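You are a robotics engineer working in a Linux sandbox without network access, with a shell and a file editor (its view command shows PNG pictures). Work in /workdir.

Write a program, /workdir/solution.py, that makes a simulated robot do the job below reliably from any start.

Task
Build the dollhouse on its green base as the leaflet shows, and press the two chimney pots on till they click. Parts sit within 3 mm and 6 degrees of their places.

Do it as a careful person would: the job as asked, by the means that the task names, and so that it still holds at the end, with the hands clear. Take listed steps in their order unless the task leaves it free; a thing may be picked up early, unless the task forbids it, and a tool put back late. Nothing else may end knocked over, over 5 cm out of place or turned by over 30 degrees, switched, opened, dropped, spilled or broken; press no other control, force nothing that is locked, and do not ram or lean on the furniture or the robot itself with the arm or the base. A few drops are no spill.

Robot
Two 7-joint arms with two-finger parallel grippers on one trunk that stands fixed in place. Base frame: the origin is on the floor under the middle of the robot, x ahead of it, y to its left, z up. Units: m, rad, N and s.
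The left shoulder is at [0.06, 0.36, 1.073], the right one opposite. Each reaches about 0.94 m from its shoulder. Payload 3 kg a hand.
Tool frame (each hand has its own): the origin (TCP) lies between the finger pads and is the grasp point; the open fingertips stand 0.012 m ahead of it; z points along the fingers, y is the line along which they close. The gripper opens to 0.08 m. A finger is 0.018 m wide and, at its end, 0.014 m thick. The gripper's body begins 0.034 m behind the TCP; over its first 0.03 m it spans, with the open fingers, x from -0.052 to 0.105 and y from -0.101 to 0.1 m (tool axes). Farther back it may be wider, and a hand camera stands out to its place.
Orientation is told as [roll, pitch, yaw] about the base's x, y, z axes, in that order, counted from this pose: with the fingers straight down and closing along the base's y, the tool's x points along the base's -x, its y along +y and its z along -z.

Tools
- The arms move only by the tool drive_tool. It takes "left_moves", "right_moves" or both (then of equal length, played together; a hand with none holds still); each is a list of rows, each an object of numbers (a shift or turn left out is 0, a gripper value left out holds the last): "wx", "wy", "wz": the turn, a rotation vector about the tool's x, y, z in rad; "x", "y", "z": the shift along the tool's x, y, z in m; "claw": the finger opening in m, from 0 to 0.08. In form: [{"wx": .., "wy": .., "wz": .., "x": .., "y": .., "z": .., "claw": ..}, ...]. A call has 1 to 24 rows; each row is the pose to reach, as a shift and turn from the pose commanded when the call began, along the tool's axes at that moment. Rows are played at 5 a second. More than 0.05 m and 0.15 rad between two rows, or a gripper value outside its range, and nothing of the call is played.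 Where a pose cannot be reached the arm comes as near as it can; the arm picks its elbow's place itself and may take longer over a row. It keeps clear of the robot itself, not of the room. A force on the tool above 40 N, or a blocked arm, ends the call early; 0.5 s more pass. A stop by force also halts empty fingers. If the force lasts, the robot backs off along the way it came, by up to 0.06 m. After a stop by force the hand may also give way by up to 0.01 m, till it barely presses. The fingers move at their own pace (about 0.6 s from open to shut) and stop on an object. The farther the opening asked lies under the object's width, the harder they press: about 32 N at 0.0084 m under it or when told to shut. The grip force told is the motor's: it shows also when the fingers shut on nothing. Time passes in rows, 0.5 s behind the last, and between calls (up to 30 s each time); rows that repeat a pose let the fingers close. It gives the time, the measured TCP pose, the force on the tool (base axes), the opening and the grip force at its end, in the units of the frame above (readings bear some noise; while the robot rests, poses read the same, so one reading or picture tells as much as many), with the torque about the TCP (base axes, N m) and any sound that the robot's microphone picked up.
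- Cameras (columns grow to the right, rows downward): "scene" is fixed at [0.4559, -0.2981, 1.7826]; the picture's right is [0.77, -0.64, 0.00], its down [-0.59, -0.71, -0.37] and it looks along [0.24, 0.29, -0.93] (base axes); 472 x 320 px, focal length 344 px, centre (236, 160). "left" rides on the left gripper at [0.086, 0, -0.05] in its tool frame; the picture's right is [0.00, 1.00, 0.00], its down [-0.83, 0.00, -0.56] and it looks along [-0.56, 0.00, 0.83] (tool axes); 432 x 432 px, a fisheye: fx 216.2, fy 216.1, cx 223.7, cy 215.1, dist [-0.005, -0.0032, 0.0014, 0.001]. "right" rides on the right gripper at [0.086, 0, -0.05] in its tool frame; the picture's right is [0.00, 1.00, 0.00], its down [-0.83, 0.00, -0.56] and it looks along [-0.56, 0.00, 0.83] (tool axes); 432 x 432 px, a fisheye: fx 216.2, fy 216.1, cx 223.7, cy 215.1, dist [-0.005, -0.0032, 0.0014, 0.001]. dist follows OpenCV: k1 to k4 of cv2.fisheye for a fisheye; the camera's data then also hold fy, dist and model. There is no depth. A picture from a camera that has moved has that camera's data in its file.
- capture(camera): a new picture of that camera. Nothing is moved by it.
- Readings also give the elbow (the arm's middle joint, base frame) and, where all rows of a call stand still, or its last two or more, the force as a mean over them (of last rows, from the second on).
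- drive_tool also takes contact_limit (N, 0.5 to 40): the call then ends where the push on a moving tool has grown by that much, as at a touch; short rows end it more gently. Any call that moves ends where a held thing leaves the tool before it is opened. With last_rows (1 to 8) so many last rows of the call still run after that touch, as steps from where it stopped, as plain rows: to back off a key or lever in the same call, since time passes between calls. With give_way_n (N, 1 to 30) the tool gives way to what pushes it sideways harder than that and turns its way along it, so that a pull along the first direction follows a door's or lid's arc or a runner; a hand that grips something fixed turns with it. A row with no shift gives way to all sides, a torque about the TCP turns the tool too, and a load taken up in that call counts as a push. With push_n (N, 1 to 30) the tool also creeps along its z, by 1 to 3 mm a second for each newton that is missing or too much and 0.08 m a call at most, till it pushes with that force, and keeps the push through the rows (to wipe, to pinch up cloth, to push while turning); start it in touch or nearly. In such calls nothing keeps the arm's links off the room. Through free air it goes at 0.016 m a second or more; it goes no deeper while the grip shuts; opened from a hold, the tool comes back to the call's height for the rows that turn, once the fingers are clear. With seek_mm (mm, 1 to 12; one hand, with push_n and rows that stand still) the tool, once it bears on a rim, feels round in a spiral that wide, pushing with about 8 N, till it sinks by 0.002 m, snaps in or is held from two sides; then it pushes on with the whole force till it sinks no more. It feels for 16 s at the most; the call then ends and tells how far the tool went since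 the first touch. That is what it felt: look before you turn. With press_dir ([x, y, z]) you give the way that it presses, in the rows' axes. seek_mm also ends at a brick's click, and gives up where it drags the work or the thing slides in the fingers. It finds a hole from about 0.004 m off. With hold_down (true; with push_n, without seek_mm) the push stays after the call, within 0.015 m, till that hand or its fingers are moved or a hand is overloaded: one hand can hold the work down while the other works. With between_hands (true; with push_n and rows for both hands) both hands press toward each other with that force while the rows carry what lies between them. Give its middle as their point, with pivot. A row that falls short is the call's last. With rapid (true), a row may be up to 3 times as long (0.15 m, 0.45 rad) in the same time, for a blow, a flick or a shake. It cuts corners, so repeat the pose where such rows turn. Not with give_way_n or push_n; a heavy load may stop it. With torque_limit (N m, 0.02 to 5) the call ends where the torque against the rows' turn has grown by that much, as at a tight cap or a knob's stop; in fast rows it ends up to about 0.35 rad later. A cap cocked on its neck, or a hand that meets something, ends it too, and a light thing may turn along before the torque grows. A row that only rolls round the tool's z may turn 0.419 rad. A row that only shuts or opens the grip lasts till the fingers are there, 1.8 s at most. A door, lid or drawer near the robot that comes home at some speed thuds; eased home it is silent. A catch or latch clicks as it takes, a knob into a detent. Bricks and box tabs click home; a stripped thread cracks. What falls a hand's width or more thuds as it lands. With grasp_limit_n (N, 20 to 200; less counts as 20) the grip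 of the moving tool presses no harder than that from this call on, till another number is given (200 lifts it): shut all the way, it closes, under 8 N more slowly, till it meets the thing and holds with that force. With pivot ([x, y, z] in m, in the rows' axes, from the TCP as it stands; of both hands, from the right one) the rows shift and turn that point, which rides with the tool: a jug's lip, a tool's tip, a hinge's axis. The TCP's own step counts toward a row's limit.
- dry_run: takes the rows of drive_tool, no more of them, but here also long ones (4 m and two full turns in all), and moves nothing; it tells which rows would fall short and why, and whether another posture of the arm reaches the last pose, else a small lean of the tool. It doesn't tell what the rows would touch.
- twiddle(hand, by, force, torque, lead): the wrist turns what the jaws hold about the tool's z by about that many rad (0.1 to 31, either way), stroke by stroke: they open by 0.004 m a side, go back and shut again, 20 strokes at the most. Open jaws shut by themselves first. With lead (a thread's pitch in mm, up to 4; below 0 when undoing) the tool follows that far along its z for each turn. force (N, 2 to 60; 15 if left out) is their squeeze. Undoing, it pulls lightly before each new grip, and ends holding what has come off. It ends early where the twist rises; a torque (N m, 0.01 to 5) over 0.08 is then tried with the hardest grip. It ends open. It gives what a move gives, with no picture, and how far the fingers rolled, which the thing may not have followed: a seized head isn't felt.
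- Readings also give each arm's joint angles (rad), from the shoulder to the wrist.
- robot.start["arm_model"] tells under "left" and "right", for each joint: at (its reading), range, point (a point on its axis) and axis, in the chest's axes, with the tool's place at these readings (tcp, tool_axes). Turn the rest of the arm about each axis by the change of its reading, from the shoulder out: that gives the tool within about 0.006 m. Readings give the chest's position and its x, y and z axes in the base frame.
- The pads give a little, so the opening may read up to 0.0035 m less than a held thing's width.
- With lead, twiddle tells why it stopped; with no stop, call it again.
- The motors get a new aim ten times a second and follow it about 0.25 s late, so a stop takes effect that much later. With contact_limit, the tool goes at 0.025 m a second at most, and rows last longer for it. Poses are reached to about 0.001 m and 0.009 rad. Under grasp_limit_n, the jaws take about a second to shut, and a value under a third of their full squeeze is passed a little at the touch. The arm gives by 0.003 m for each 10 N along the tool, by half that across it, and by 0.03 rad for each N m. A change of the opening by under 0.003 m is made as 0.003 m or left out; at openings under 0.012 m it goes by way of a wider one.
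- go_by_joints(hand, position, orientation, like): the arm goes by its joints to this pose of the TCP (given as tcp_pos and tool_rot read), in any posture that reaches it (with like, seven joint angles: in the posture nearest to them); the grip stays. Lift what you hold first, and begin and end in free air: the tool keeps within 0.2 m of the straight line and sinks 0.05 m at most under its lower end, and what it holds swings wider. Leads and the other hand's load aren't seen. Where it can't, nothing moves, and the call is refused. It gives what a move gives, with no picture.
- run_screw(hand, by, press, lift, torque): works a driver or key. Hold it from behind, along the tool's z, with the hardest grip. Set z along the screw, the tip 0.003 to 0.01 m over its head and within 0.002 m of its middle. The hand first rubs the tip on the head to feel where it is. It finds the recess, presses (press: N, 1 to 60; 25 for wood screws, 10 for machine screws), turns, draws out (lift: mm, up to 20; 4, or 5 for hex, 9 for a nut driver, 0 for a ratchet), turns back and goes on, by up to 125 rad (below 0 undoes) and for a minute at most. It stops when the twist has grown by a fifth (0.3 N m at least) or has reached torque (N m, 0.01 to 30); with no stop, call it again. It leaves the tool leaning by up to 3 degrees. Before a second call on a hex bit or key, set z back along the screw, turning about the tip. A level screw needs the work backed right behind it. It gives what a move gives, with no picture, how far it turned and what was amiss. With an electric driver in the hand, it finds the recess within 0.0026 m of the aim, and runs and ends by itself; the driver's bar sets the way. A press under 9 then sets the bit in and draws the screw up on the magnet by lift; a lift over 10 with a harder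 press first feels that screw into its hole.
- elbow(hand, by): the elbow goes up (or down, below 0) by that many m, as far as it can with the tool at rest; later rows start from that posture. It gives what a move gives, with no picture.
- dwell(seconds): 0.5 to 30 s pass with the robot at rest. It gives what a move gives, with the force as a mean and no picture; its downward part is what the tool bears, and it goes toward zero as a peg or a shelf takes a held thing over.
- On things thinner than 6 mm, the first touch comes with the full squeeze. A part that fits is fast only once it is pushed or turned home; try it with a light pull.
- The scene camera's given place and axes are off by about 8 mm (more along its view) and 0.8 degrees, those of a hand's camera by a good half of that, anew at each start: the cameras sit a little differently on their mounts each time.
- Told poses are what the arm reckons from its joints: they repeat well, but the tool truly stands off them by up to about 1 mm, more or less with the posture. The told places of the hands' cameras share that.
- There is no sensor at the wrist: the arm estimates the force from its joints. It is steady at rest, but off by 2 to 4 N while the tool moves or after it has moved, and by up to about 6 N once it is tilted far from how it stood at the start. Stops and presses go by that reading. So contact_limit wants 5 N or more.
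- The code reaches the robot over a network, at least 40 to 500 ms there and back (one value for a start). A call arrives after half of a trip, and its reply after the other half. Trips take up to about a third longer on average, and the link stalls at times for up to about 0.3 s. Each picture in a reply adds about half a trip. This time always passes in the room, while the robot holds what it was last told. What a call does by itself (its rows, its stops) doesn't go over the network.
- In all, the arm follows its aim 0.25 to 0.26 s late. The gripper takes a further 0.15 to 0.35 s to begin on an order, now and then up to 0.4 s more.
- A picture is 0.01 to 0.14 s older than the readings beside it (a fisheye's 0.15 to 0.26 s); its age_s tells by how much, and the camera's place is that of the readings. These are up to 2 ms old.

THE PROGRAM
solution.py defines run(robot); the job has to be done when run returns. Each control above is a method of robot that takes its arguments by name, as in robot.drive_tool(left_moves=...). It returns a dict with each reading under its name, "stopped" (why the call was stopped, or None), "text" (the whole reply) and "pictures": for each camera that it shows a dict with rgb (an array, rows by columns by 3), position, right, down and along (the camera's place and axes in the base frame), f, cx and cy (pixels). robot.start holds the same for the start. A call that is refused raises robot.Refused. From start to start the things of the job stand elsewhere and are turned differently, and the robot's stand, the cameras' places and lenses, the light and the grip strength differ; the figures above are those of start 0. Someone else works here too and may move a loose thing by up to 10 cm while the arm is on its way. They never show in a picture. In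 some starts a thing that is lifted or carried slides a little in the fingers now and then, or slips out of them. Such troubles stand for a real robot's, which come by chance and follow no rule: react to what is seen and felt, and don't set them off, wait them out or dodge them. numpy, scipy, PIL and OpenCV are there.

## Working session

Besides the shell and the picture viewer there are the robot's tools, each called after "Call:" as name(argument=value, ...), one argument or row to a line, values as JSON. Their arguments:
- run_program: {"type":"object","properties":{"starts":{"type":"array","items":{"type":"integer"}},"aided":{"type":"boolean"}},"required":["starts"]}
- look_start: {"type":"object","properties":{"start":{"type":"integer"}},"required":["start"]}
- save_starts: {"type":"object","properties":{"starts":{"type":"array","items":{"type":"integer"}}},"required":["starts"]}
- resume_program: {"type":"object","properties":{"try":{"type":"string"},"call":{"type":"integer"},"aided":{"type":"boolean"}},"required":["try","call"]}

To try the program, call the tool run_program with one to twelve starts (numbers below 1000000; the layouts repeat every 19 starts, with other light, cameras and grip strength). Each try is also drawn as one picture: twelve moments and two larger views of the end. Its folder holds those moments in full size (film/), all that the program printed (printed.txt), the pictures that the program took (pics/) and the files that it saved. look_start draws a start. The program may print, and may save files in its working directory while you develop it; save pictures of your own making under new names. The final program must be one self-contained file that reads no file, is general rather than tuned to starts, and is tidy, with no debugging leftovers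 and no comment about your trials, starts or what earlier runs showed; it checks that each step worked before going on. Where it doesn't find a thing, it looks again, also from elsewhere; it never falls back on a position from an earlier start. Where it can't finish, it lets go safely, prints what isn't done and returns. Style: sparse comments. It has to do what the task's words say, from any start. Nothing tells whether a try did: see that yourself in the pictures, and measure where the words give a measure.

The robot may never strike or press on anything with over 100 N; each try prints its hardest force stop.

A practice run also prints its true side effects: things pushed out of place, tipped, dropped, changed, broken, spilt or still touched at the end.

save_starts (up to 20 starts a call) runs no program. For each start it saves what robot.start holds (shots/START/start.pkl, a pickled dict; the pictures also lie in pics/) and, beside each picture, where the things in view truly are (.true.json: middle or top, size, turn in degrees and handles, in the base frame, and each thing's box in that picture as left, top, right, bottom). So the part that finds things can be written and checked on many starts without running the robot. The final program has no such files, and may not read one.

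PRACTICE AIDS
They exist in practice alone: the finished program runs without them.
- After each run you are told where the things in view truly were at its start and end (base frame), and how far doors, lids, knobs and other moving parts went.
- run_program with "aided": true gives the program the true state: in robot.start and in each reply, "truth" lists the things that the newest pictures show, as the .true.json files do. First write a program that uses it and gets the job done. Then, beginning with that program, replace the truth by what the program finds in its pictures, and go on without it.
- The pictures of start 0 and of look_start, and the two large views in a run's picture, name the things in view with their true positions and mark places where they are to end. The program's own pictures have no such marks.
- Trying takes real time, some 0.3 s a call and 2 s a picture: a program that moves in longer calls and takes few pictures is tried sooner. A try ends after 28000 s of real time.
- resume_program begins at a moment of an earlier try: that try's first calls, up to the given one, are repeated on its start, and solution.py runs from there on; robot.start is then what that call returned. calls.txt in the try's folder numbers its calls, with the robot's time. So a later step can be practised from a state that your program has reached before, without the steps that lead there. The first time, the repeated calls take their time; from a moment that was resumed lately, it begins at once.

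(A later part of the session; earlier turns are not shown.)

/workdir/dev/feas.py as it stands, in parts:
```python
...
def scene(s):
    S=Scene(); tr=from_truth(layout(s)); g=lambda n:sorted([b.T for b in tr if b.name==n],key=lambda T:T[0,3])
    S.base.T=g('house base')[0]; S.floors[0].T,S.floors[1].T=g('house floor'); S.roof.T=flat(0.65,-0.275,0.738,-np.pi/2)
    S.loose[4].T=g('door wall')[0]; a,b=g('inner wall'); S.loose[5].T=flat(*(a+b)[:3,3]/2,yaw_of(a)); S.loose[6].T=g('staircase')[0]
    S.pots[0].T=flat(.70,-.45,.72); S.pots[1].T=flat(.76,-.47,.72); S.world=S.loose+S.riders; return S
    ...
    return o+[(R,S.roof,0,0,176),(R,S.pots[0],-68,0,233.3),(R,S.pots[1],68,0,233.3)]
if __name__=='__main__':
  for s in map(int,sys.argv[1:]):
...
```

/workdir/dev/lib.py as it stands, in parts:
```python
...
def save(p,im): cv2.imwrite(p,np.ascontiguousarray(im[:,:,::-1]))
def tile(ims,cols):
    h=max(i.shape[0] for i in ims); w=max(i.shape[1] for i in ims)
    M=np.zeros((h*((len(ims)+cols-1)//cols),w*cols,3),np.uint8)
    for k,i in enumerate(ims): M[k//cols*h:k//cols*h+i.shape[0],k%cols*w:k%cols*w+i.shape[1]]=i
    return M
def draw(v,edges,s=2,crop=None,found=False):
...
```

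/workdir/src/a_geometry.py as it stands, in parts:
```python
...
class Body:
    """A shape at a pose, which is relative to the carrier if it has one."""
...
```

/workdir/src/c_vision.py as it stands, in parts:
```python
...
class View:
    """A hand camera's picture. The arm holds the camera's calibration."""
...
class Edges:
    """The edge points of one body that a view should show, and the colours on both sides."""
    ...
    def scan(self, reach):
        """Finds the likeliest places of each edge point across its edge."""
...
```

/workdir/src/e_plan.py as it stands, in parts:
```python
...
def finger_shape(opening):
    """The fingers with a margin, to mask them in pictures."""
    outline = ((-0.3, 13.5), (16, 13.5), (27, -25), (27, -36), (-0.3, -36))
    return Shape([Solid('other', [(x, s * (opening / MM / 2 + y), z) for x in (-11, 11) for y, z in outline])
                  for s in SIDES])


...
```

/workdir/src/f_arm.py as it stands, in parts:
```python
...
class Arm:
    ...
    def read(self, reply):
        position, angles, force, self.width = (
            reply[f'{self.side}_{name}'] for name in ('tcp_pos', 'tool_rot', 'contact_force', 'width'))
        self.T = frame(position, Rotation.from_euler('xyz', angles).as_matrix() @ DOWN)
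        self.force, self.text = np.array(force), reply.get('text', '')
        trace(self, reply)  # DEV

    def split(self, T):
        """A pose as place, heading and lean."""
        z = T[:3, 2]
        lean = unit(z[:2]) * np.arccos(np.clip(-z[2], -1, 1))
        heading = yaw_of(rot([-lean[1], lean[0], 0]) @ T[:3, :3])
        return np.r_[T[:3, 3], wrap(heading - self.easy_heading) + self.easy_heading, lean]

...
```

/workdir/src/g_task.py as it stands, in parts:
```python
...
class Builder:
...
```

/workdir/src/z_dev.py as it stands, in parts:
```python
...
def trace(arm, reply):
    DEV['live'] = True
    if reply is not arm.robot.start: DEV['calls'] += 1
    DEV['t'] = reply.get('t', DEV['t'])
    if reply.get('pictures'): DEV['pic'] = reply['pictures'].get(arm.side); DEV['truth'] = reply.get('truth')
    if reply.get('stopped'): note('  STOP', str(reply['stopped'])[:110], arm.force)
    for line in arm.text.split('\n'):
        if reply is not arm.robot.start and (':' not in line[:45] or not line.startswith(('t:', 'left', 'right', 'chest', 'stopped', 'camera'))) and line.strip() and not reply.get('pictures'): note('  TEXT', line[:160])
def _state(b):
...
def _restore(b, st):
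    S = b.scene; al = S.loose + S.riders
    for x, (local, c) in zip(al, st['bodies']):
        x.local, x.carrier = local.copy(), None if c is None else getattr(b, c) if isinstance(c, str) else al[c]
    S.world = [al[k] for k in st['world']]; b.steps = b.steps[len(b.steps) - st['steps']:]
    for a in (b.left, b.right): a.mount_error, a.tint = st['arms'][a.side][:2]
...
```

```bash
cd /workdir; cat runs/014_start0/log.txt | cut -c1-170
```

```text
    3 c1 v-1   TEXT left joints allow a turn about the tool's z of: [3.665, -2.269]
    6 c3 v0   TEXT left joints allow a turn about the tool's z of: [4.014, -1.92]
    9 c5 v1   TEXT left joints allow a turn about the tool's z of: [4.189, -1.92]
   13 c7 v2   TEXT left joints allow a turn about the tool's z of: [2.793, -3.316]
   18 c9 v3   TEXT left joints allow a turn about the tool's z of: [1.222, -5.585]
   21 c11 v4   TEXT left joints allow a turn about the tool's z of: [1.396, -5.585]
   24 c13 v5   TEXT left joints allow a turn about the tool's z of: [1.047, -5.934]
   27 c15 v6   TEXT left joints allow a turn about the tool's z of: [0.175, -6.109]
   30 c16 v6   TEXT right joints allow a turn about the tool's z of: [2.269, -3.665]
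   33 c18 v7   TEXT right joints allow a turn about the tool's z of: [2.443, -4.014]
   36 c20 v8   TEXT right joints allow a turn about the tool's z of: [1.92, -4.189]
   40 c22 v9   TEXT right joints allow a turn about the tool's z of: [3.316, -2.793]
   45 c24 v10   TEXT right joints allow a turn about the tool's z of: [5.585, -1.222]
   48 c26 v11   TEXT right joints allow a turn about the tool's z of: [5.585, -1.396]
   51 c28 v12   TEXT right joints allow a turn about the tool's z of: [5.934, -1.047]
   51 c29 v13 find base [(0.57, 0.59), (0.7, 0.59), (0.57, 0.44), (0.71, 0.44)]
   51 c29 v13 find floor [(0.65, 0.59), (0.62, 0.59), (0.43, 0.5), (0.42, 0.49)]
   51 c29 v13 find floor [(0.62, 0.59), (0.42, 0.49), (0.62, 0.4)]
   51 c29 v13 find base [(0.65, 0.74), (0.81, 0.74), (0.65, 0.51), (0.81, 0.51)]
   51 c29 v13 find floor [(0.84, 0.75), (0.81, 0.73), (0.51, 0.63), (0.51, 0.6)]
   51 c29 v13 find floor [(0.81, 0.73), (0.51, 0.6)]
   51 c29 v13 find roof [(0.78, 0.62), (0.78, 0.62)]
   51 c29 v13 find long rack [(0.76, 0.53)]
   51 c29 v13 find short rack [(0.78, 0.49), (0.78, 0.49), (0.66, 0.35), (0.66, 0.35)]
   51 c29 v13 find stair holder [(0.68, 0.5), (0.44, 0.39), (0.42, 0.39), (0.41, 0.37)]
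   51 c29 v13 find chimney pot [(0.79, 0.54), (0.8, 0.44)]
   51 c29 v13 find chimney pot [(0.79, 0.54)]
   51 c29 v13 #### step 1 cpu 27
   51 c29 v13 == staircase lean 25 room 9.3
   81 c30 v13   TEXT right joints allow a turn about the tool's z of: [5.76, -0.698]
   81 c31 v14 see stair holder 0.69/52 [-0.3 0.8 0.6|-1 0 -10]
   82 c32 v14   TEXT right joints allow a turn about the tool's z of: [5.76, -0.698]
   86 c33 v14   TEXT right joints allow a turn about the tool's z of: [5.76, -0.698]
   86 c34 v15 see stair holder 0.76/68 [0.2 -1.0 -1.7|-1 0 10]
   86 c34 v15   at [3.1 0.0 -1.7|-15 2 6]
   88 c35 v15   TEXT right joints allow a turn about the tool's z of: [5.76, -0.698]
   88 c35 v15   grip 25.8
   89 c36 v15   TEXT right joints allow a turn about the tool's z of: [5.76, -0.698]
   93 c37 v15   TEXT right joints allow a turn about the tool's z of: [5.061, -1.396]
   93 c38 v16 see base 0.87/156 [-0.6 -0.8 0.1|0 0 2] held 0.77/57 [0.4 -0.0 -0.3|3 1 -10]
   94 c39 v16   TEXT right joints allow a turn about the tool's z of: [5.061, -1.396]
   98 c40 v16   TEXT right joints allow a turn about the tool's z of: [5.061, -1.571]
   98 c41 v17 see base 0.85/233 [0.4 -0.4 -0.5|-1 1 -1] held 0.70/57 [0.0 0.4 0.2|2 0 -7]
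   98 c41 v17   off [0.1 0.5 14.9|6 1 -5]
  100 c42 v17   TEXT right joints allow a turn about the tool's z of: [5.061, -1.571]
  100 c43 v18 see base 0.85/231 [-0.2 0.2 0.2|0 0 -0] held 0.71/58 [-0.3 0.2 -0.3|-2 0 -2]
  100 c43 v18   off [-0.4 -0.1 10.9|-2 6 -8]
  102 c44 v18   TEXT right joints allow a turn about the tool's z of: [5.061, -1.396]
  102 c45 v19 see base 0.85/228 [-0.1 -0.3 -0.1|-0 -0 0] held 0.72/57 [-0.2 -0.3 0.1|0 0 -1]
  102 c45 v19   off [-0.2 -0.1 10.9|-1 -5 1]
  104 c46 v19   TEXT right joints allow a turn about the tool's z of: [5.061, -1.571]
  104 c46 v19   short -0.7 [ 2.4  2.2 -1.7]
  110 c47 v19   TEXT right joints allow a turn about the tool's z of: [4.887, -1.745]
  112 c48 v19   TEXT right joints allow a turn about the tool's z of: [5.061, -1.745]
  112 c48 v19   slide True 31 [-68.8 -66.0 -0.1|1 -1 -0] [-0.3  1.6 -1.2]
  114 c49 v19   TEXT right joints allow a turn about the tool's z of: [5.061, -1.745]
  116 c50 v19   TEXT right joints allow a turn about the tool's z of: [5.061, -1.745]
  116 c51 v20 see base 0.68/244 [-0.3 -1.8 -0.0|-4 -1 20]
  116 c52 v20   check 0.62/62 [-0.0 1.2 -1.8|-1 -3 -18]
  116 c52 v20 #### step 2 cpu 29
  121 c53 v20   TEXT right joints allow a turn about the tool's z of: [6.109, -0.349]
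  121 c53 v20 == door wall lean 15 room 7.0
  126 c54 v20   TEXT left joints allow a turn about the tool's z of: [0.873, -5.411]
  126 c55 v21 see long rack 0.73/621 [0.5 -0.1 0.8|3 2 1]
  127 c56 v21   TEXT left joints allow a turn about the tool's z of: [0.873, -5.411]
  129 c57 v21   TEXT left joints allow a turn about the tool's z of: [1.047, -5.585]
  129 c58 v22 see long rack 0.70/758 [0.2 -0.1 0.1|-2 -1 0]
  129 c58 v22   at [-0.1 -0.2 0.9|-0 -0 2]
  131 c59 v22   TEXT left joints allow a turn about the tool's z of: [1.047, -5.585]
  131 c59 v22   grip 59.2
  133 c60 v22   TEXT left joints allow a turn about the tool's z of: [1.047, -5.585]
  136 c61 v22   TEXT left joints allow a turn about the tool's z of: [1.222, -4.887]
  136 c62 v23 see base 0.79/156 [1.5 1.6 1.3|2 -1 -1] held 0.73/318 [0.8 -0.6 -0.3|-0 1 -2]
  138 c63 v23   TEXT left joints allow a turn about the tool's z of: [1.222, -4.887]
  141 c64 v23   TEXT left joints allow a turn about the tool's z of: [1.222, -4.887]
  141 c65 v24 see base 0.77/174 [-0.0 -0.2 -0.1|-0 -1 2] held 0.69/317 [0.1 -0.1 0.0|-2 0 0]
  141 c65 v24   off [-0.6 1.1 15.0|2 6 -0]
  143 c66 v24   TEXT left joints allow a turn about the tool's z of: [1.222, -4.887]
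  143 c67 v25 see base 0.76/179 [0.1 0.1 -0.2|-1 0 -1] held 0.70/318 [0.0 0.3 0.2|1 1 -1]
  143 c67 v25   off [0.0 -0.2 11.4|-3 -0 0]
  146 c68 v25   TEXT left joints allow a turn about the tool's z of: [1.222, -4.887]
  146 c68 v25   short 0.1 [-1.1  0.5  1.7]
  148 c69 v25   TEXT left joints allow a turn about the tool's z of: [1.222, -4.887]
  150 c70 v25   TEXT left joints allow a turn about the tool's z of: [1.222, -4.887]
  150 c71 v26 see base 0.71/433 [0.4 0.2 0.3|1 1 -1]
  150 c72 v26   check 0.72/262 [0.1 0.2 -0.2|6 -2 0]
  150 c72 v26 #### step 3 cpu 31
  150 c72 v26 == door lean 9 room 2.8
  154 c73 v26   TEXT left joints allow a turn about the tool's z of: [0.873, -5.76]
  154 c74 v27 see long rack 0.71/368 [0.1 0.1 -0.8|2 0 -0]
  155 c75 v27   TEXT left joints allow a turn about the tool's z of: [0.873, -5.76]
  158 c76 v27   TEXT left joints allow a turn about the tool's z of: [0.873, -5.76]
  158 c77 v28 see long rack 0.61/334 [0.5 -0.5 -0.1|1 0 -1]
  158 c77 v28   at [0.6 -0.5 -0.4|-0 -0 0]
  160 c78 v28   TEXT left joints allow a turn about the tool's z of: [0.873, -5.76]
  160 c78 v28   grip 43.5
  162 c79 v28   TEXT left joints allow a turn about the tool's z of: [0.873, -5.76]
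  165 c80 v28   TEXT left joints allow a turn about the tool's z of: [1.222, -5.061]
  165 c81 v29 see base 0.66/359 [-0.3 -0.4 -0.0|-2 0 0] held 0.57/92 [-0.1 0.6 0.1|46 10 18]
  167 c82 v29   TEXT left joints allow a turn about the tool's z of: [1.047, -5.061]
  168 c83 v29   TEXT left joints allow a turn about the tool's z of: [1.047, -5.061]
  168 c84 v30 see base 0.67/385 [0.2 -0.3 -0.1|-0 0 0] held 0.55/92 [0.2 -0.1 -1.6|22 -5 6]
  168 c84 v30   off [0.6 -0.2 68.7|22 -1 10]
  170 c85 v30   TEXT left joints allow a turn about the tool's z of: [1.047, -5.061]
  170 c86 v31 see base 0.67/386 [-0.0 0.3 0.2|-1 0 -0] held 0.62/93 [-0.2 0.5 0.9|-12 3 -6]
  170 c86 v31   off [-0.2 0.0 68.2|-9 -2 -3]
  175 c87 v31   TEXT left joints allow a turn about the tool's z of: [1.047, -5.061]
  177 c88 v31   TEXT left joints allow a turn about the tool's z of: [1.047, -5.061]
  177 c88 v31   short -0.9 [-0.3 -0.3  0.3]
  179 c89 v31   TEXT left joints allow a turn about the tool's z of: [1.047, -5.061]
  181 c90 v31   TEXT left joints allow a turn about the tool's z of: [1.047, -5.061]
  181 c91 v32 see base 0.67/443 [-0.4 -0.1 -0.5|0 -3 4]
  181 c92 v32   check 0.68/72 [-0.2 -0.2 -1.4|12 0 2]
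  181 c92 v32 #### step 4 cpu 33
  181 c92 v32 == window lean 18 room 1.8
  184 c93 v32   TEXT left joints allow a turn about the tool's z of: [1.222, -5.585]
  184 c94 v33 see long rack 0.77/342 [-0.1 1.0 0.0|-1 -0 1]
  185 c95 v33   TEXT left joints allow a turn about the tool's z of: [1.222, -5.411]
  189 c96 v33   TEXT left joints allow a turn about the tool's z of: [1.396, -5.585]
  189 c97 v34 see long rack 0.67/304 [-0.1 0.2 0.3|-1 -1 1]
  189 c97 v34   at [-0.5 -0.1 0.6|5 -1 3]
  191 c98 v34   TEXT left joints allow a turn about the tool's z of: [1.396, -5.585]
  191 c98 v34   grip 43.9
  192 c99 v34   TEXT left joints allow a turn about the tool's z of: [1.396, -5.585]
  196 c100 v34   TEXT left joints allow a turn about the tool's z of: [1.396, -4.887]
  196 c101 v35 see base 0.65/371 [0.0 0.5 0.0|-1 1 -2] held 0.66/83 [0.3 -0.8 -1.4|11 3 -3]
  197 c102 v35   TEXT left joints allow a turn about the tool's z of: [1.222, -4.712]
  198 c103 v35   TEXT left joints allow a turn about the tool's z of: [1.222, -4.887]
  198 c104 v36 see base 0.66/377 [-0.2 0.0 -0.0|1 -0 -1] held 0.70/82 [-0.1 -0.2 -0.2|5 -3 2]
  198 c104 v36   off [0.6 0.4 50.9|0 -3 1]
  200 c105 v36   TEXT left joints allow a turn about the tool's z of: [1.222, -4.887]
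  200 c106 v37 see base 0.64/383 [0.3 -0.1 -0.1|-0 -0 0] held 0.68/82 [0.2 -0.1 -0.1|-1 0 0]
  200 c106 v37   off [-0.4 -0.5 46.9|-1 -3 3]
  202 c107 v37   TEXT left joints allow a turn about the tool's z of: [1.222, -4.887]
  202 c108 v38 see base 0.66/379 [-0.3 0.1 0.0|-0 1 -0] held 0.70/86 [-0.5 -0.0 -0.1|1 -1 1]
  202 c108 v38   off [-0.0 0.1 46.9|1 -5 3]
  207 c109 v38   TEXT left joints allow a turn about the tool's z of: [1.222, -4.712]
  207 c109 v38   short -0.2 [-0.8  0.6 -0.3]
  208 c110 v38   TEXT left joints allow a turn about the tool's z of: [1.222, -4.712]
  211 c111 v38   TEXT left joints allow a turn about the tool's z of: [1.222, -4.712]
  211 c112 v39 see base 0.68/415 [0.3 -0.2 -0.2|-2 2 -2]
  211 c113 v39   check 0.79/64 [0.0 -0.1 -1.1|9 1 -1]
  211 c113 v39 #### step 5 cpu 35
  211 c113 v39 == side wall lean 15 room 6.0
  215 c114 v39   TEXT left joints allow a turn about the tool's z of: [1.571, -5.585]
  215 c115 v40 see short rack 0.79/566 [1.1 0.5 0.2|1 -0 -3]
  216 c116 v40   TEXT left joints allow a turn about the tool's z of: [1.571, -5.585]
  219 c117 v40   TEXT left joints allow a turn about the tool's z of: [1.745, -5.585]
  219 c118 v41 see short rack 0.73/480 [0.0 -0.3 -0.1|-0 -0 -1]
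  219 c118 v41   at [1.1 0.0 -0.3|-0 1 -6]
  221 c119 v41   TEXT left joints allow a turn about the tool's z of: [1.745, -5.585]
  221 c119 v41   grip 8.2
  223 c120 v41   TEXT left joints allow a turn about the tool's z of: [1.571, -5.585]
  226 c121 v41   TEXT left joints allow a turn about the tool's z of: [1.396, -4.712]
  226 c122 v42 see base 0.66/325 [0.1 0.4 0.3|3 -0 3] held 0.75/72 [0.4 0.4 1.0|2 0 -0]
  228 c123 v42   TEXT left joints allow a turn about the tool's z of: [1.396, -4.887]
  232 c124 v42   TEXT left joints allow a turn about the tool's z of: [1.396, -4.712]
  232 c125 v43 see base 0.56/480 [0.2 -0.7 -0.4|-3 0 -1] held 0.75/66 [0.3 -0.3 -0.2|-2 1 -1]
  232 c125 v43   off [0.6 -3.2 15.2|2 1 -0]
  234 c126 v43   TEXT left joints allow a turn about the tool's z of: [1.396, -4.712]
  234 c127 v44 see base 0.57/501 [-0.1 0.2 -0.1|1 0 -0] held 0.74/60 [-0.5 0.1 0.5|-12 5 0]
  234 c127 v44   off [-0.9 -0.3 11.9|-18 3 -0]
  236 c128 v44   TEXT left joints allow a turn about the tool's z of: [1.396, -4.712]
  236 c129 v45 see base 0.56/489 [0.0 0.4 0.0|-0 -0 -1] held 0.75/62 [-0.6 -0.3 -0.3|-3 5 -3]
  236 c129 v45   off [0.4 -0.7 10.7|-3 4 -1]
  238 c130 v45   TEXT left joints allow a turn about the tool's z of: [1.396, -4.887]
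  238 c131 v46 see base 0.57/494 [0.1 -0.3 0.2|-1 0 0] held 0.74/60 [-0.2 -0.2 0.2|1 7 -1]
  238 c131 v46   off [-1.4 0.3 10.4|-0 11 -3]
  240 c132 v46   TEXT left joints allow a turn about the tool's z of: [1.571, -4.887]
  242 c133 v46   STOP stopped in row 5 (left hand): the force on the tool changed by as much as was asked; the commanded pose now li [-0.7  1.2 -0.9]
  242 c133 v46   TEXT left joints allow a turn about the tool's z of: [1.571, -4.887]
  242 c133 v46   short 9.9 [-0.7  1.2 -0.9]
  243 c134 v46   TEXT left joints allow a turn about the tool's z of: [1.571, -4.712]
  243 c135 v47 see base 0.55/490 [0.7 0.1 0.3|1 0 0] held 0.71/62 [-0.2 -0.0 -1.1|7 2 0]
  243 c135 v47   off [-0.7 -1.2 12.4|1 4 4]
  245 c136 v47   TEXT left joints allow a turn about the tool's z of: [1.396, -4.712]
  245 c137 v48 see base 0.57/494 [-0.7 -0.2 -0.1|-0 -0 2] held 0.76/58 [0.0 0.3 0.7|2 1 1]
  245 c137 v48   off [0.4 0.8 12.4|5 5 4]
  247 c138 v48   TEXT left joints allow a turn about the tool's z of: [1.396, -4.887]
  247 c139 v49 see base 0.57/493 [-0.1 0.1 -0.3|-0 0 -1] held 0.74/60 [-0.4 -0.1 0.2|-13 3 0]
  247 c139 v49   off [-0.1 -0.6 11.4|-14 1 -4]
  249 c140 v49   TEXT left joints allow a turn about the tool's z of: [1.571, -4.887]
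  249 c141 v50 see base 0.56/489 [-0.0 0.1 0.0|0 0 0] held 0.74/60 [-0.3 -0.2 0.1|-2 5 -0]
  249 c141 v50   off [-0.8 -0.0 10.4|-0 1 2]
  251 c142 v50   TEXT left joints allow a turn about the tool's z of: [1.571, -4.887]
  252 c143 v50   STOP stopped in row 5 (left hand): the force on the tool changed by as much as was asked; the commanded pose now li [ 0.1 -0.3 -1. ]
  252 c143 v50   TEXT left joints allow a turn about the tool's z of: [1.571, -4.887]
  252 c143 v50   short 10.1 [ 0.1 -0.3 -1. ]
  253 c144 v50   TEXT left joints allow a turn about the tool's z of: [1.571, -4.887]
  253 c145 v51 see base 0.58/485 [-0.1 0.1 0.2|2 -0 0] held 0.71/62 [-0.0 -0.2 0.2|-3 -1 -3]
  253 c145 v51   off [0.5 -0.2 14.3|-6 -0 -10]
  255 c146 v51   TEXT left joints allow a turn about the tool's z of: [1.571, -4.887]
  255 c147 v52 see base 0.56/483 [0.1 -0.1 0.2|-2 -0 -1] held 0.74/60 [-0.1 -0.0 -0.1|0 5 1]
  255 c147 v52   off [-0.2 -0.0 10.8|4 0 1]
  257 c148 v52   STOP stopped in row 4 (left hand): the force on the tool changed by as much as was asked; the commanded pose now li [-1.8  1.5  2.2]
  257 c148 v52   TEXT left joints allow a turn about the tool's z of: [1.571, -4.887]
  257 c148 v52   short 9.4 [-1.8  1.5  2.2]
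  258 c149 v52   TEXT left joints allow a turn about the tool's z of: [1.571, -4.887]
  258 c150 v53 see base 0.57/477 [-0.0 0.2 -0.2|-1 0 -0] held 0.73/62 [0.4 -0.2 0.2|-2 -4 -1]
  258 c150 v53   off [-0.5 -0.8 14.8|4 3 8]
  260 c151 v53   TEXT left joints allow a turn about the tool's z of: [1.571, -4.887]
  260 c152 v54 see base 0.57/487 [-0.1 -0.2 -0.1|0 0 1] held 0.73/59 [-0.4 0.0 -0.2|0 -0 3]
  260 c152 v54   off [0.3 0.3 10.7|-3 -4 0]
  262 c153 v54   STOP stopped in row 5 (left hand): the force on the tool changed by as much as was asked; the commanded pose now li [-0.4  0.9 -0.1]
  262 c153 v54   TEXT left joints allow a turn about the tool's z of: [1.571, -4.887]
  262 c153 v54   short 9.9 [-0.4  0.9 -0.1]
  263 c154 v54   TEXT left joints allow a turn about the tool's z of: [1.571, -4.887]
```

```bash
cd /workdir; tail -n +12 runs/014_start21/log.txt | cut -c1-170
```

```text
   50 c22 v9   TEXT right joints allow a turn about the tool's z of: [3.316, -2.793]
   55 c24 v10   TEXT right joints allow a turn about the tool's z of: [5.585, -1.222]
   59 c26 v11   TEXT right joints allow a turn about the tool's z of: [5.585, -1.396]
   63 c28 v12   TEXT right joints allow a turn about the tool's z of: [5.934, -1.047]
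   63 c29 v13 find base [(0.57, 0.65), (0.71, 0.65), (0.57, 0.49), (0.71, 0.49)]
   63 c29 v13 find floor [(0.69, 0.66), (0.72, 0.63), (0.45, 0.56), (0.44, 0.51)]
   63 c29 v13 find floor [(0.69, 0.66), (0.45, 0.56), (0.69, 0.44), (0.69, 0.44)]
   63 c29 v13 find base [(0.66, 0.69), (0.82, 0.69), (0.67, 0.49), (0.82, 0.49)]
   63 c29 v13 find floor [(0.85, 0.74), (0.82, 0.67), (0.55, 0.61), (0.51, 0.54)]
   63 c29 v13 find floor [(0.82, 0.67), (0.51, 0.54)]
   63 c29 v13 find roof [(0.81, 0.57), (0.81, 0.57)]
   63 c29 v13 find long rack [(0.73, 0.52), (0.38, 0.35)]
   63 c29 v13 find short rack [(0.76, 0.49), (0.76, 0.49), (0.53, 0.33), (0.53, 0.33)]
   63 c29 v13 find stair holder [(0.76, 0.5), (0.44, 0.39), (0.5, 0.36), (0.44, 0.35)]
   63 c29 v13 find chimney pot [(0.81, 0.4), (0.79, 0.34)]
   63 c29 v13 find chimney pot [(0.79, 0.34)]
   63 c29 v13 #### step 1 cpu 31
   63 c29 v13 == staircase lean 20 room 14.0
   97 c30 v13   TEXT right joints allow a turn about the tool's z of: [5.76, -0.698]
   97 c31 v14 see stair holder 0.75/49 [0.6 0.5 0.5|-0 0 7]
   99 c32 v14   TEXT right joints allow a turn about the tool's z of: [5.76, -0.698]
  102 c33 v14   TEXT right joints allow a turn about the tool's z of: [5.76, -0.698]
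  102 c34 v15 see stair holder 0.85/77 [0.1 -0.6 -1.3|-2 1 -1]
  102 c34 v15   at [0.8 -0.3 -1.1|5 -0 -1]
  105 c35 v15   TEXT right joints allow a turn about the tool's z of: [5.76, -0.698]
  105 c35 v15   grip 25.9
  107 c36 v15   TEXT right joints allow a turn about the tool's z of: [5.76, -0.698]
  112 c37 v15   TEXT right joints allow a turn about the tool's z of: [4.887, -1.396]
  112 c38 v16 see base 0.85/137 [-0.1 -0.7 0.2|-1 1 -2] held 0.84/48 [-0.4 -0.5 -0.2|-1 1 0]
  114 c39 v16   TEXT right joints allow a turn about the tool's z of: [4.887, -1.396]
  118 c40 v16   TEXT right joints allow a turn about the tool's z of: [4.887, -1.396]
  118 c41 v17 see base 0.73/245 [0.2 -0.3 0.2|-1 -0 5] held 0.80/48 [-0.1 -0.0 0.2|3 2 1]
  118 c41 v17   off [-1.3 -0.7 14.6|-1 4 -5]
  121 c42 v17   TEXT right joints allow a turn about the tool's z of: [4.887, -1.396]
  121 c43 v18 see base 0.81/250 [0.2 0.6 -0.2|1 0 -1] held 0.79/48 [0.1 0.3 -0.1|-1 2 -3]
  121 c43 v18   off [0.2 0.3 11.2|3 1 2]
  124 c44 v18   TEXT right joints allow a turn about the tool's z of: [4.887, -1.396]
  124 c44 v18   short -0.9 [ 1.  -3.6  0.7]
  130 c45 v18   TEXT right joints allow a turn about the tool's z of: [4.712, -1.745]
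  131 c46 v18   TEXT right joints allow a turn about the tool's z of: [4.712, -1.745]
  131 c46 v18   slide True 25 [-46.0 -66.1 -0.0|0 0 -140] [-1.1 -2.6  0.3]
  133 c47 v18   TEXT right joints allow a turn about the tool's z of: [4.712, -1.745]
  136 c48 v18   TEXT right joints allow a turn about the tool's z of: [4.712, -1.745]
  136 c49 v19 see base 0.71/219 [0.2 -0.7 -0.5|5 -1 9]
  136 c50 v19   check 0.69/45 [-0.3 2.1 -1.4|-1 2 -9]
  136 c50 v19 #### step 2 cpu 33
  142 c51 v19   TEXT right joints allow a turn about the tool's z of: [6.109, -0.349]
  142 c51 v19 == door wall lean 15 room 7.0
  147 c52 v19   TEXT left joints allow a turn about the tool's z of: [0.873, -5.585]
  147 c53 v20 see long rack 0.70/616 [0.3 -0.0 0.6|3 1 -0]
  149 c54 v20   TEXT left joints allow a turn about the tool's z of: [0.873, -5.585]
  152 c55 v20   TEXT left joints allow a turn about the tool's z of: [1.047, -5.585]
  152 c56 v21 see long rack 0.66/757 [0.2 -0.2 -0.2|-1 -1 0]
  152 c56 v21   at [0.3 -0.2 -0.4|1 -2 0]
  155 c57 v21   TEXT left joints allow a turn about the tool's z of: [1.047, -5.585]
  155 c57 v21   grip 59.2
  157 c58 v21   TEXT left joints allow a turn about the tool's z of: [1.047, -5.585]
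  160 c59 v21   TEXT left joints allow a turn about the tool's z of: [1.047, -5.061]
  160 c60 v22 see base 0.70/159 [-0.6 1.7 1.0|1 -2 -6] held 0.69/333 [0.4 0.1 -0.0|4 -2 -1]
  163 c61 v22   TEXT left joints allow a turn about the tool's z of: [1.047, -5.061]
  167 c62 v22   TEXT left joints allow a turn about the tool's z of: [1.047, -5.236]
  167 c63 v23 see base 0.70/162 [0.3 -0.5 -0.2|-2 -1 -3] held 0.71/329 [0.6 0.3 -0.0|-1 3 -2]
  167 c63 v23   off [-0.6 -0.0 15.2|-2 9 -2]
  169 c64 v23   TEXT left joints allow a turn about the tool's z of: [1.047, -5.236]
  169 c65 v24 see base 0.67/183 [0.0 0.3 0.3|-1 1 0] held 0.69/332 [0.0 -0.1 0.1|1 -0 0]
  169 c65 v24   off [0.1 -0.3 11.0|-0 -5 -1]
  172 c66 v24   TEXT left joints allow a turn about the tool's z of: [1.047, -5.236]
  172 c66 v24   short -0.4 [0.3 0.4 3.8]
  175 c67 v24   TEXT left joints allow a turn about the tool's z of: [1.047, -5.236]
  177 c68 v24   TEXT left joints allow a turn about the tool's z of: [1.047, -5.061]
  177 c69 v25 see base 0.67/457 [0.1 -0.4 -0.5|-1 1 2]
  177 c70 v25   check 0.72/265 [-0.1 0.4 -0.2|7 1 -0]
  177 c70 v25 #### step 3 cpu 35
  177 c70 v25 == door lean 9 room 2.8
  183 c71 v25   TEXT left joints allow a turn about the tool's z of: [0.873, -5.76]
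  183 c72 v26 see long rack 0.70/373 [0.1 0.1 -0.9|3 0 0]
  185 c73 v26   TEXT left joints allow a turn about the tool's z of: [0.873, -5.76]
  188 c74 v26   TEXT left joints allow a turn about the tool's z of: [0.873, -5.76]
  188 c75 v27 see long rack 0.59/346 [0.3 -0.0 0.2|1 -1 -0]
  188 c75 v27   at [0.2 -0.4 0.4|3 -5 3]
  191 c76 v27   TEXT left joints allow a turn about the tool's z of: [0.873, -5.76]
  191 c76 v27   grip 43.7
  193 c77 v27   TEXT left joints allow a turn about the tool's z of: [0.873, -5.76]
  197 c78 v27   TEXT left joints allow a turn about the tool's z of: [1.047, -5.236]
  197 c79 v28 see base 0.64/380 [-0.5 0.1 0.4|2 1 -0] held 0.51/95 [-0.6 -0.3 0.7|4 5 -43]
  199 c80 v28   TEXT left joints allow a turn about the tool's z of: [1.047, -5.061]
  201 c81 v28   TEXT left joints allow a turn about the tool's z of: [1.047, -5.061]
  201 c82 v29 see base 0.63/386 [0.4 -0.5 -0.1|-1 0 0] held 0.47/94 [-0.1 0.8 -0.9|34 8 -21]
  201 c82 v29   off [-0.5 1.5 70.4|29 8 -21]
  204 c83 v29   TEXT left joints allow a turn about the tool's z of: [1.047, -5.061]
  204 c84 v30 see base 0.64/398 [-0.1 -0.0 -0.0|-1 -0 -0] held 0.46/92 [-0.3 0.8 -0.6|21 6 6]
  204 c84 v30   off [-0.5 0.5 66.2|25 3 -1]
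  206 c85 v30   TEXT left joints allow a turn about the tool's z of: [0.873, -5.061]
  206 c86 v31 see base 0.65/403 [0.1 -0.1 -0.1|-0 -0 1] held 0.49/92 [-0.4 0.6 -1.5|47 22 29]
  206 c86 v31   off [0.5 0.5 65.8|42 20 34]
  209 c87 v31   TEXT left joints allow a turn about the tool's z of: [0.873, -5.061]
  209 c88 v32 see base 0.64/414 [0.3 -0.1 0.1|0 -0 0] held 0.54/92 [0.9 -0.1 1.0|-11 -18 -0]
  209 c88 v32   off [0.2 0.0 67.9|-9 -16 1]
  213 c89 v32   STOP stopped in row 8 (left hand): the force on the tool changed by as much as was asked; the commanded pose now li [1.6 0.8 0.7]
  213 c89 v32   TEXT left joints allow a turn about the tool's z of: [0.873, -5.061]
  213 c89 v32   short 45.1 [1.6 0.8 0.7]
  214 c90 v32   TEXT left joints allow a turn about the tool's z of: [0.873, -5.061]
  214 c91 v33 see base 0.64/412 [-0.2 0.1 -0.2|-1 0 0] held 0.56/94 [-0.5 1.2 -0.0|5 8 5]
  214 c91 v33   off [-0.3 0.1 70.9|-0 6 6]
  217 c92 v33   TEXT left joints allow a turn about the tool's z of: [0.873, -5.061]
  217 c93 v34 see base 0.64/417 [0.2 -0.1 0.1|0 0 0] held 0.55/94 [0.1 -0.9 0.2|-4 -4 -0]
  217 c93 v34   off [-0.4 -0.4 66.7|-2 2 -3]
  220 c94 v34   TEXT left joints allow a turn about the tool's z of: [0.873, -5.061]
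  220 c95 v35 see base 0.63/415 [-0.0 0.1 -0.0|-0 -0 0] held 0.56/93 [-0.0 -0.2 -0.0|-4 -0 2]
  220 c95 v35   off [0.4 0.0 66.9|-2 -3 -2]
  223 c96 v35   STOP stopped in row 7 (left hand): the force on the tool changed by as much as was asked; the commanded pose now li [1.2 0.3 1.3]
  223 c96 v35   TEXT left joints allow a turn about the tool's z of: [0.873, -5.061]
  223 c96 v35   short 45.7 [1.2 0.3 1.3]
  224 c97 v35   TEXT left joints allow a turn about the tool's z of: [0.873, -5.061]
  224 c98 v36 see base 0.62/411 [-0.1 -0.2 -0.2|0 0 -0] held 0.55/94 [-0.2 0.6 -0.1|3 0 4]
  224 c98 v36   off [0.1 0.3 70.1|2 -4 3]
  227 c99 v36   TEXT left joints allow a turn about the tool's z of: [0.873, -5.061]
  227 c100 v37 see base 0.63/417 [0.3 0.0 0.4|0 -0 -1] held 0.56/93 [0.3 -0.6 0.1|-5 -1 1]
  227 c100 v37   off [-0.2 -1.1 66.0|-6 7 4]
  230 c101 v37   TEXT left joints allow a turn about the tool's z of: [0.873, -5.061]
  230 c102 v38 see base 0.63/413 [-0.3 0.2 -0.2|-0 -0 0] held 0.56/93 [-0.2 -0.1 0.0|-3 0 -0]
  230 c102 v38   off [-0.2 0.1 68.1|-7 -4 5]
  233 c103 v38   STOP stopped in row 7 (left hand): the force on the tool changed by as much as was asked; the commanded pose now li [ 1.1 -0.9  2.8]
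  233 c103 v38   TEXT left joints allow a turn about the tool's z of: [0.873, -5.061]
  233 c103 v38   short 45.5 [ 1.1 -0.9  2.8]
  235 c104 v38   TEXT left joints allow a turn about the tool's z of: [0.873, -5.061]
  235 c105 v39 see base 0.64/412 [-0.2 -0.2 0.0|-0 0 -0] held 0.56/93 [0.0 0.6 0.4|8 -1 3]
  235 c105 v39   off [0.2 -0.0 69.7|4 -3 0]
  238 c106 v39   TEXT left joints allow a turn about the tool's z of: [0.873, -5.061]
  238 c107 v40 see base 0.64/414 [0.2 -0.0 -0.0|0 -0 1] held 0.57/93 [-0.0 -0.6 -0.1|-7 -0 1]
  238 c107 v40   off [0.0 -0.5 67.5|-3 -3 1]
  241 c108 v40   STOP stopped in row 7 (left hand): the force on the tool changed by as much as was asked; the commanded pose now li [0.9 0.1 1.1]
  241 c108 v40   TEXT left joints allow a turn about the tool's z of: [0.873, -5.061]
  241 c108 v40   short 45.6 [0.9 0.1 1.1]
  242 c109 v40   TEXT left joints allow a turn about the tool's z of: [0.873, -5.061]
```

```bash
cd /workdir; python - <<'E'
p='src/z_dev.py'; s=open(p).read()
s=s.replace("""(':' not in line[:45] or not line.startswith(('t:', 'left', 'right', 'chest', 'stopped', 'camera')))""","""not line.startswith(('t:', 'left', 'right', 'chest', 'stopped', 'camera'))""")
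s=s.replace("str(reply['stopped'])[:110]","str(reply['stopped']).replace('the force on the tool changed by as much as was asked','touch').split('; the commanded')[0][:150]")
open(p,'w').write(s)
E
cat > dev/rec.py <<'E'
from lib import *
class FR:
    def __init__(s): s.start={k+'_'+n:v for k in('left','right') for n,v in dict(tcp_pos=[0,0,0],tool_rot=[0,0,0],contact_force=[0,0,0],width=0).items()}
trace=lambda *a:None
import lib; lib.trace=trace
def load(run,n,post=True):
    run=run if '/' in run else '/workdir/runs/'+run
    d=pickle.load(open('%s/rec/%03d.pk'%(run,n),'rb')); st=d['state']; f='%s/rec/%03d.post'%(run,n)
    if post and os.path.exists(f): st=pickle.load(open(f,'rb'))
    b=Builder(FR()); lib._restore(b,st)
    for a in (b.left,b.right):
        a.T,a.width=st['arms'][a.side][2:4]; a.load=next((x for x in b.scene.world if x.carrier is a),None)
    arm=getattr(b,d['side']); v=View(d['pic'],arm,Body('fingers',finger_shape(arm.width),arm.T)); v.name='%d %s'%(n,d['label']); v.truth=d['truth']
    return b,arm,v
def edges_of(b,v,bodies=None):
    E=[e for e in (Edges(v,x,b.scene.world) for x in bodies or b.scene.world if x.shape.solids[0].colour!='brown') if len(e.local)]
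    for e in E: e.scan(4)
    return E
if __name__=='__main__':
    run=sys.argv[1]; ims=[]; s=2; crop=(0,0,432,380); raw=False
    for a in sys.argv[2:]:
        if a[0]=='s': s=int(a[1:])
        elif a[0]=='c': crop=eval(a[1:])
        elif a=='raw': raw=not raw
        else:
            b,arm,v=load(run,int(a)); ims.append(draw(v,[] if raw else edges_of(b,v),s,crop))
    save('/workdir/v/a.png',tile(ims,min(len(ims),max(1,1800//ims[0].shape[1]))))
E
cd dev; python rec.py 014_start0 s4 c0,0,432,300 46
```

```text
(no output)
```

View /workdir/v/a.png

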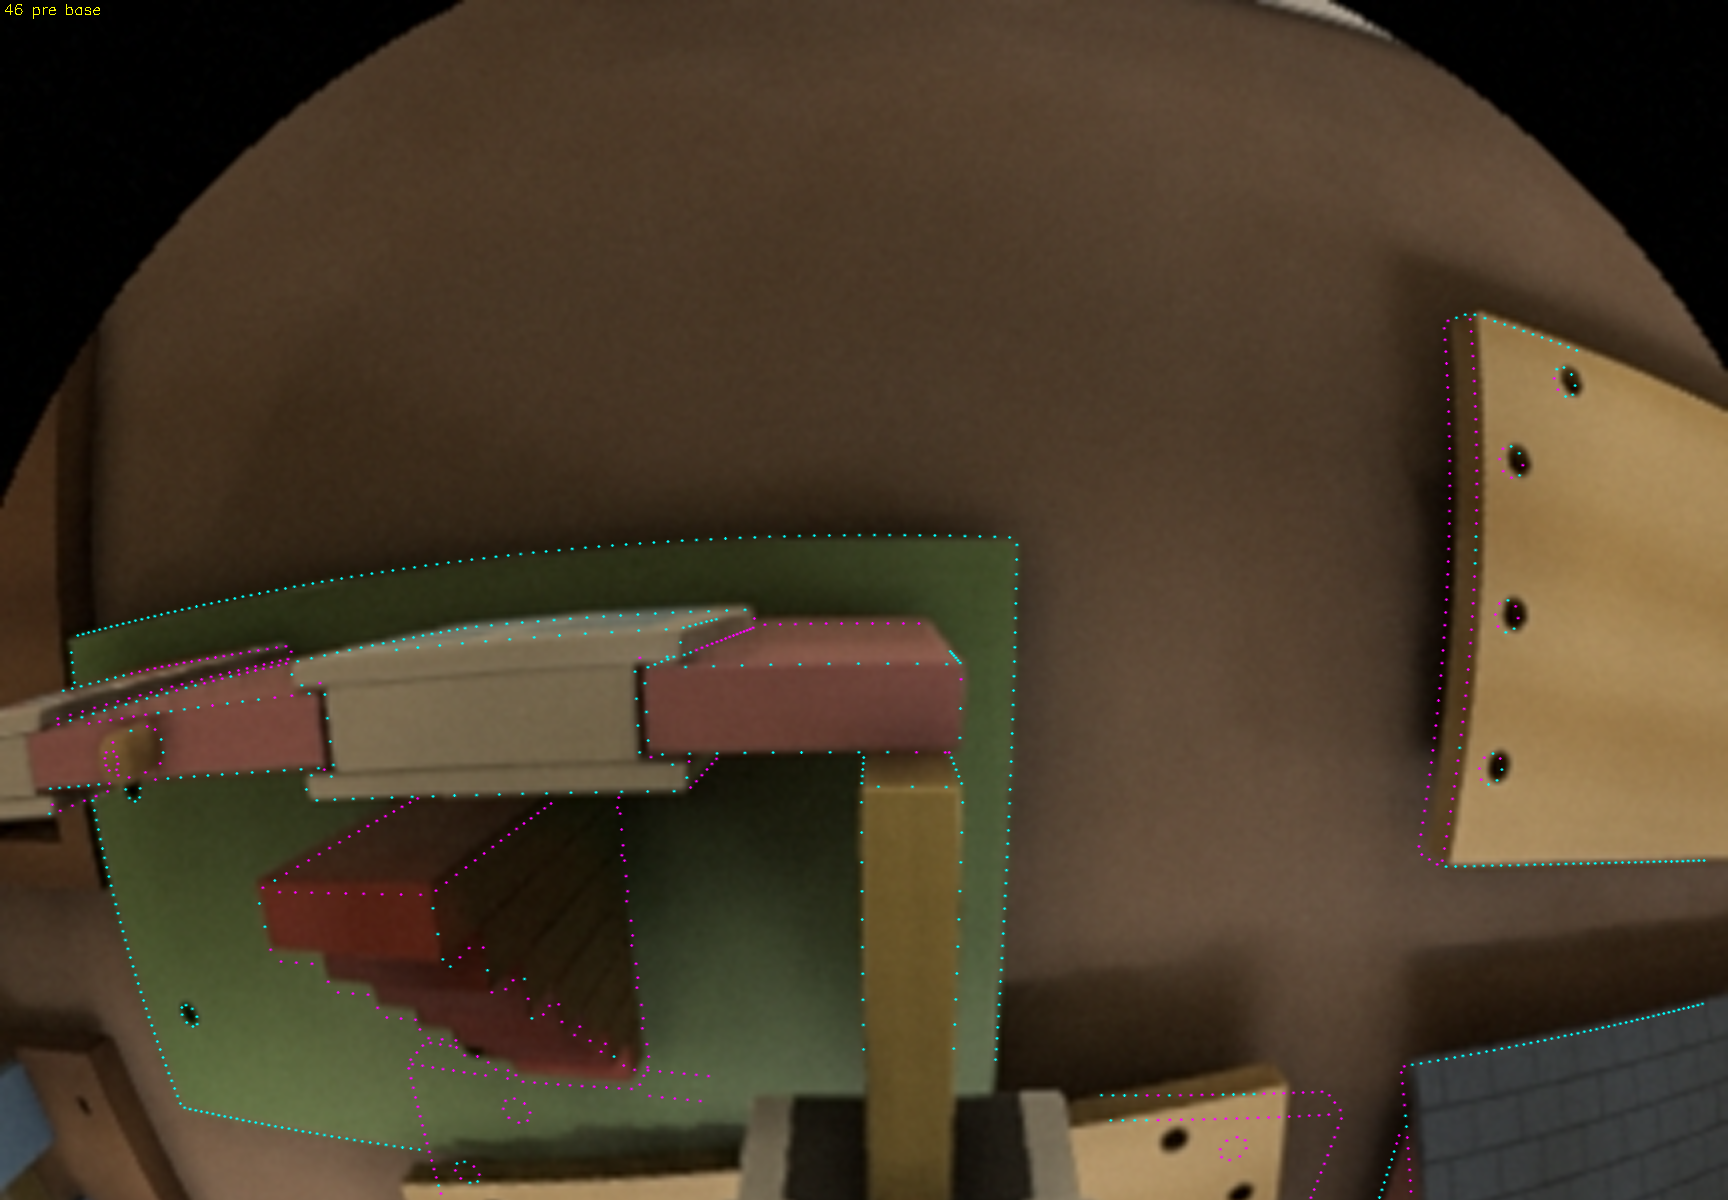

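```bash
cd /workdir/dev; python rec.py 014_start21 s4 c110,110,335,330 28 40 raw 28 40
```

```text
(no output)
```

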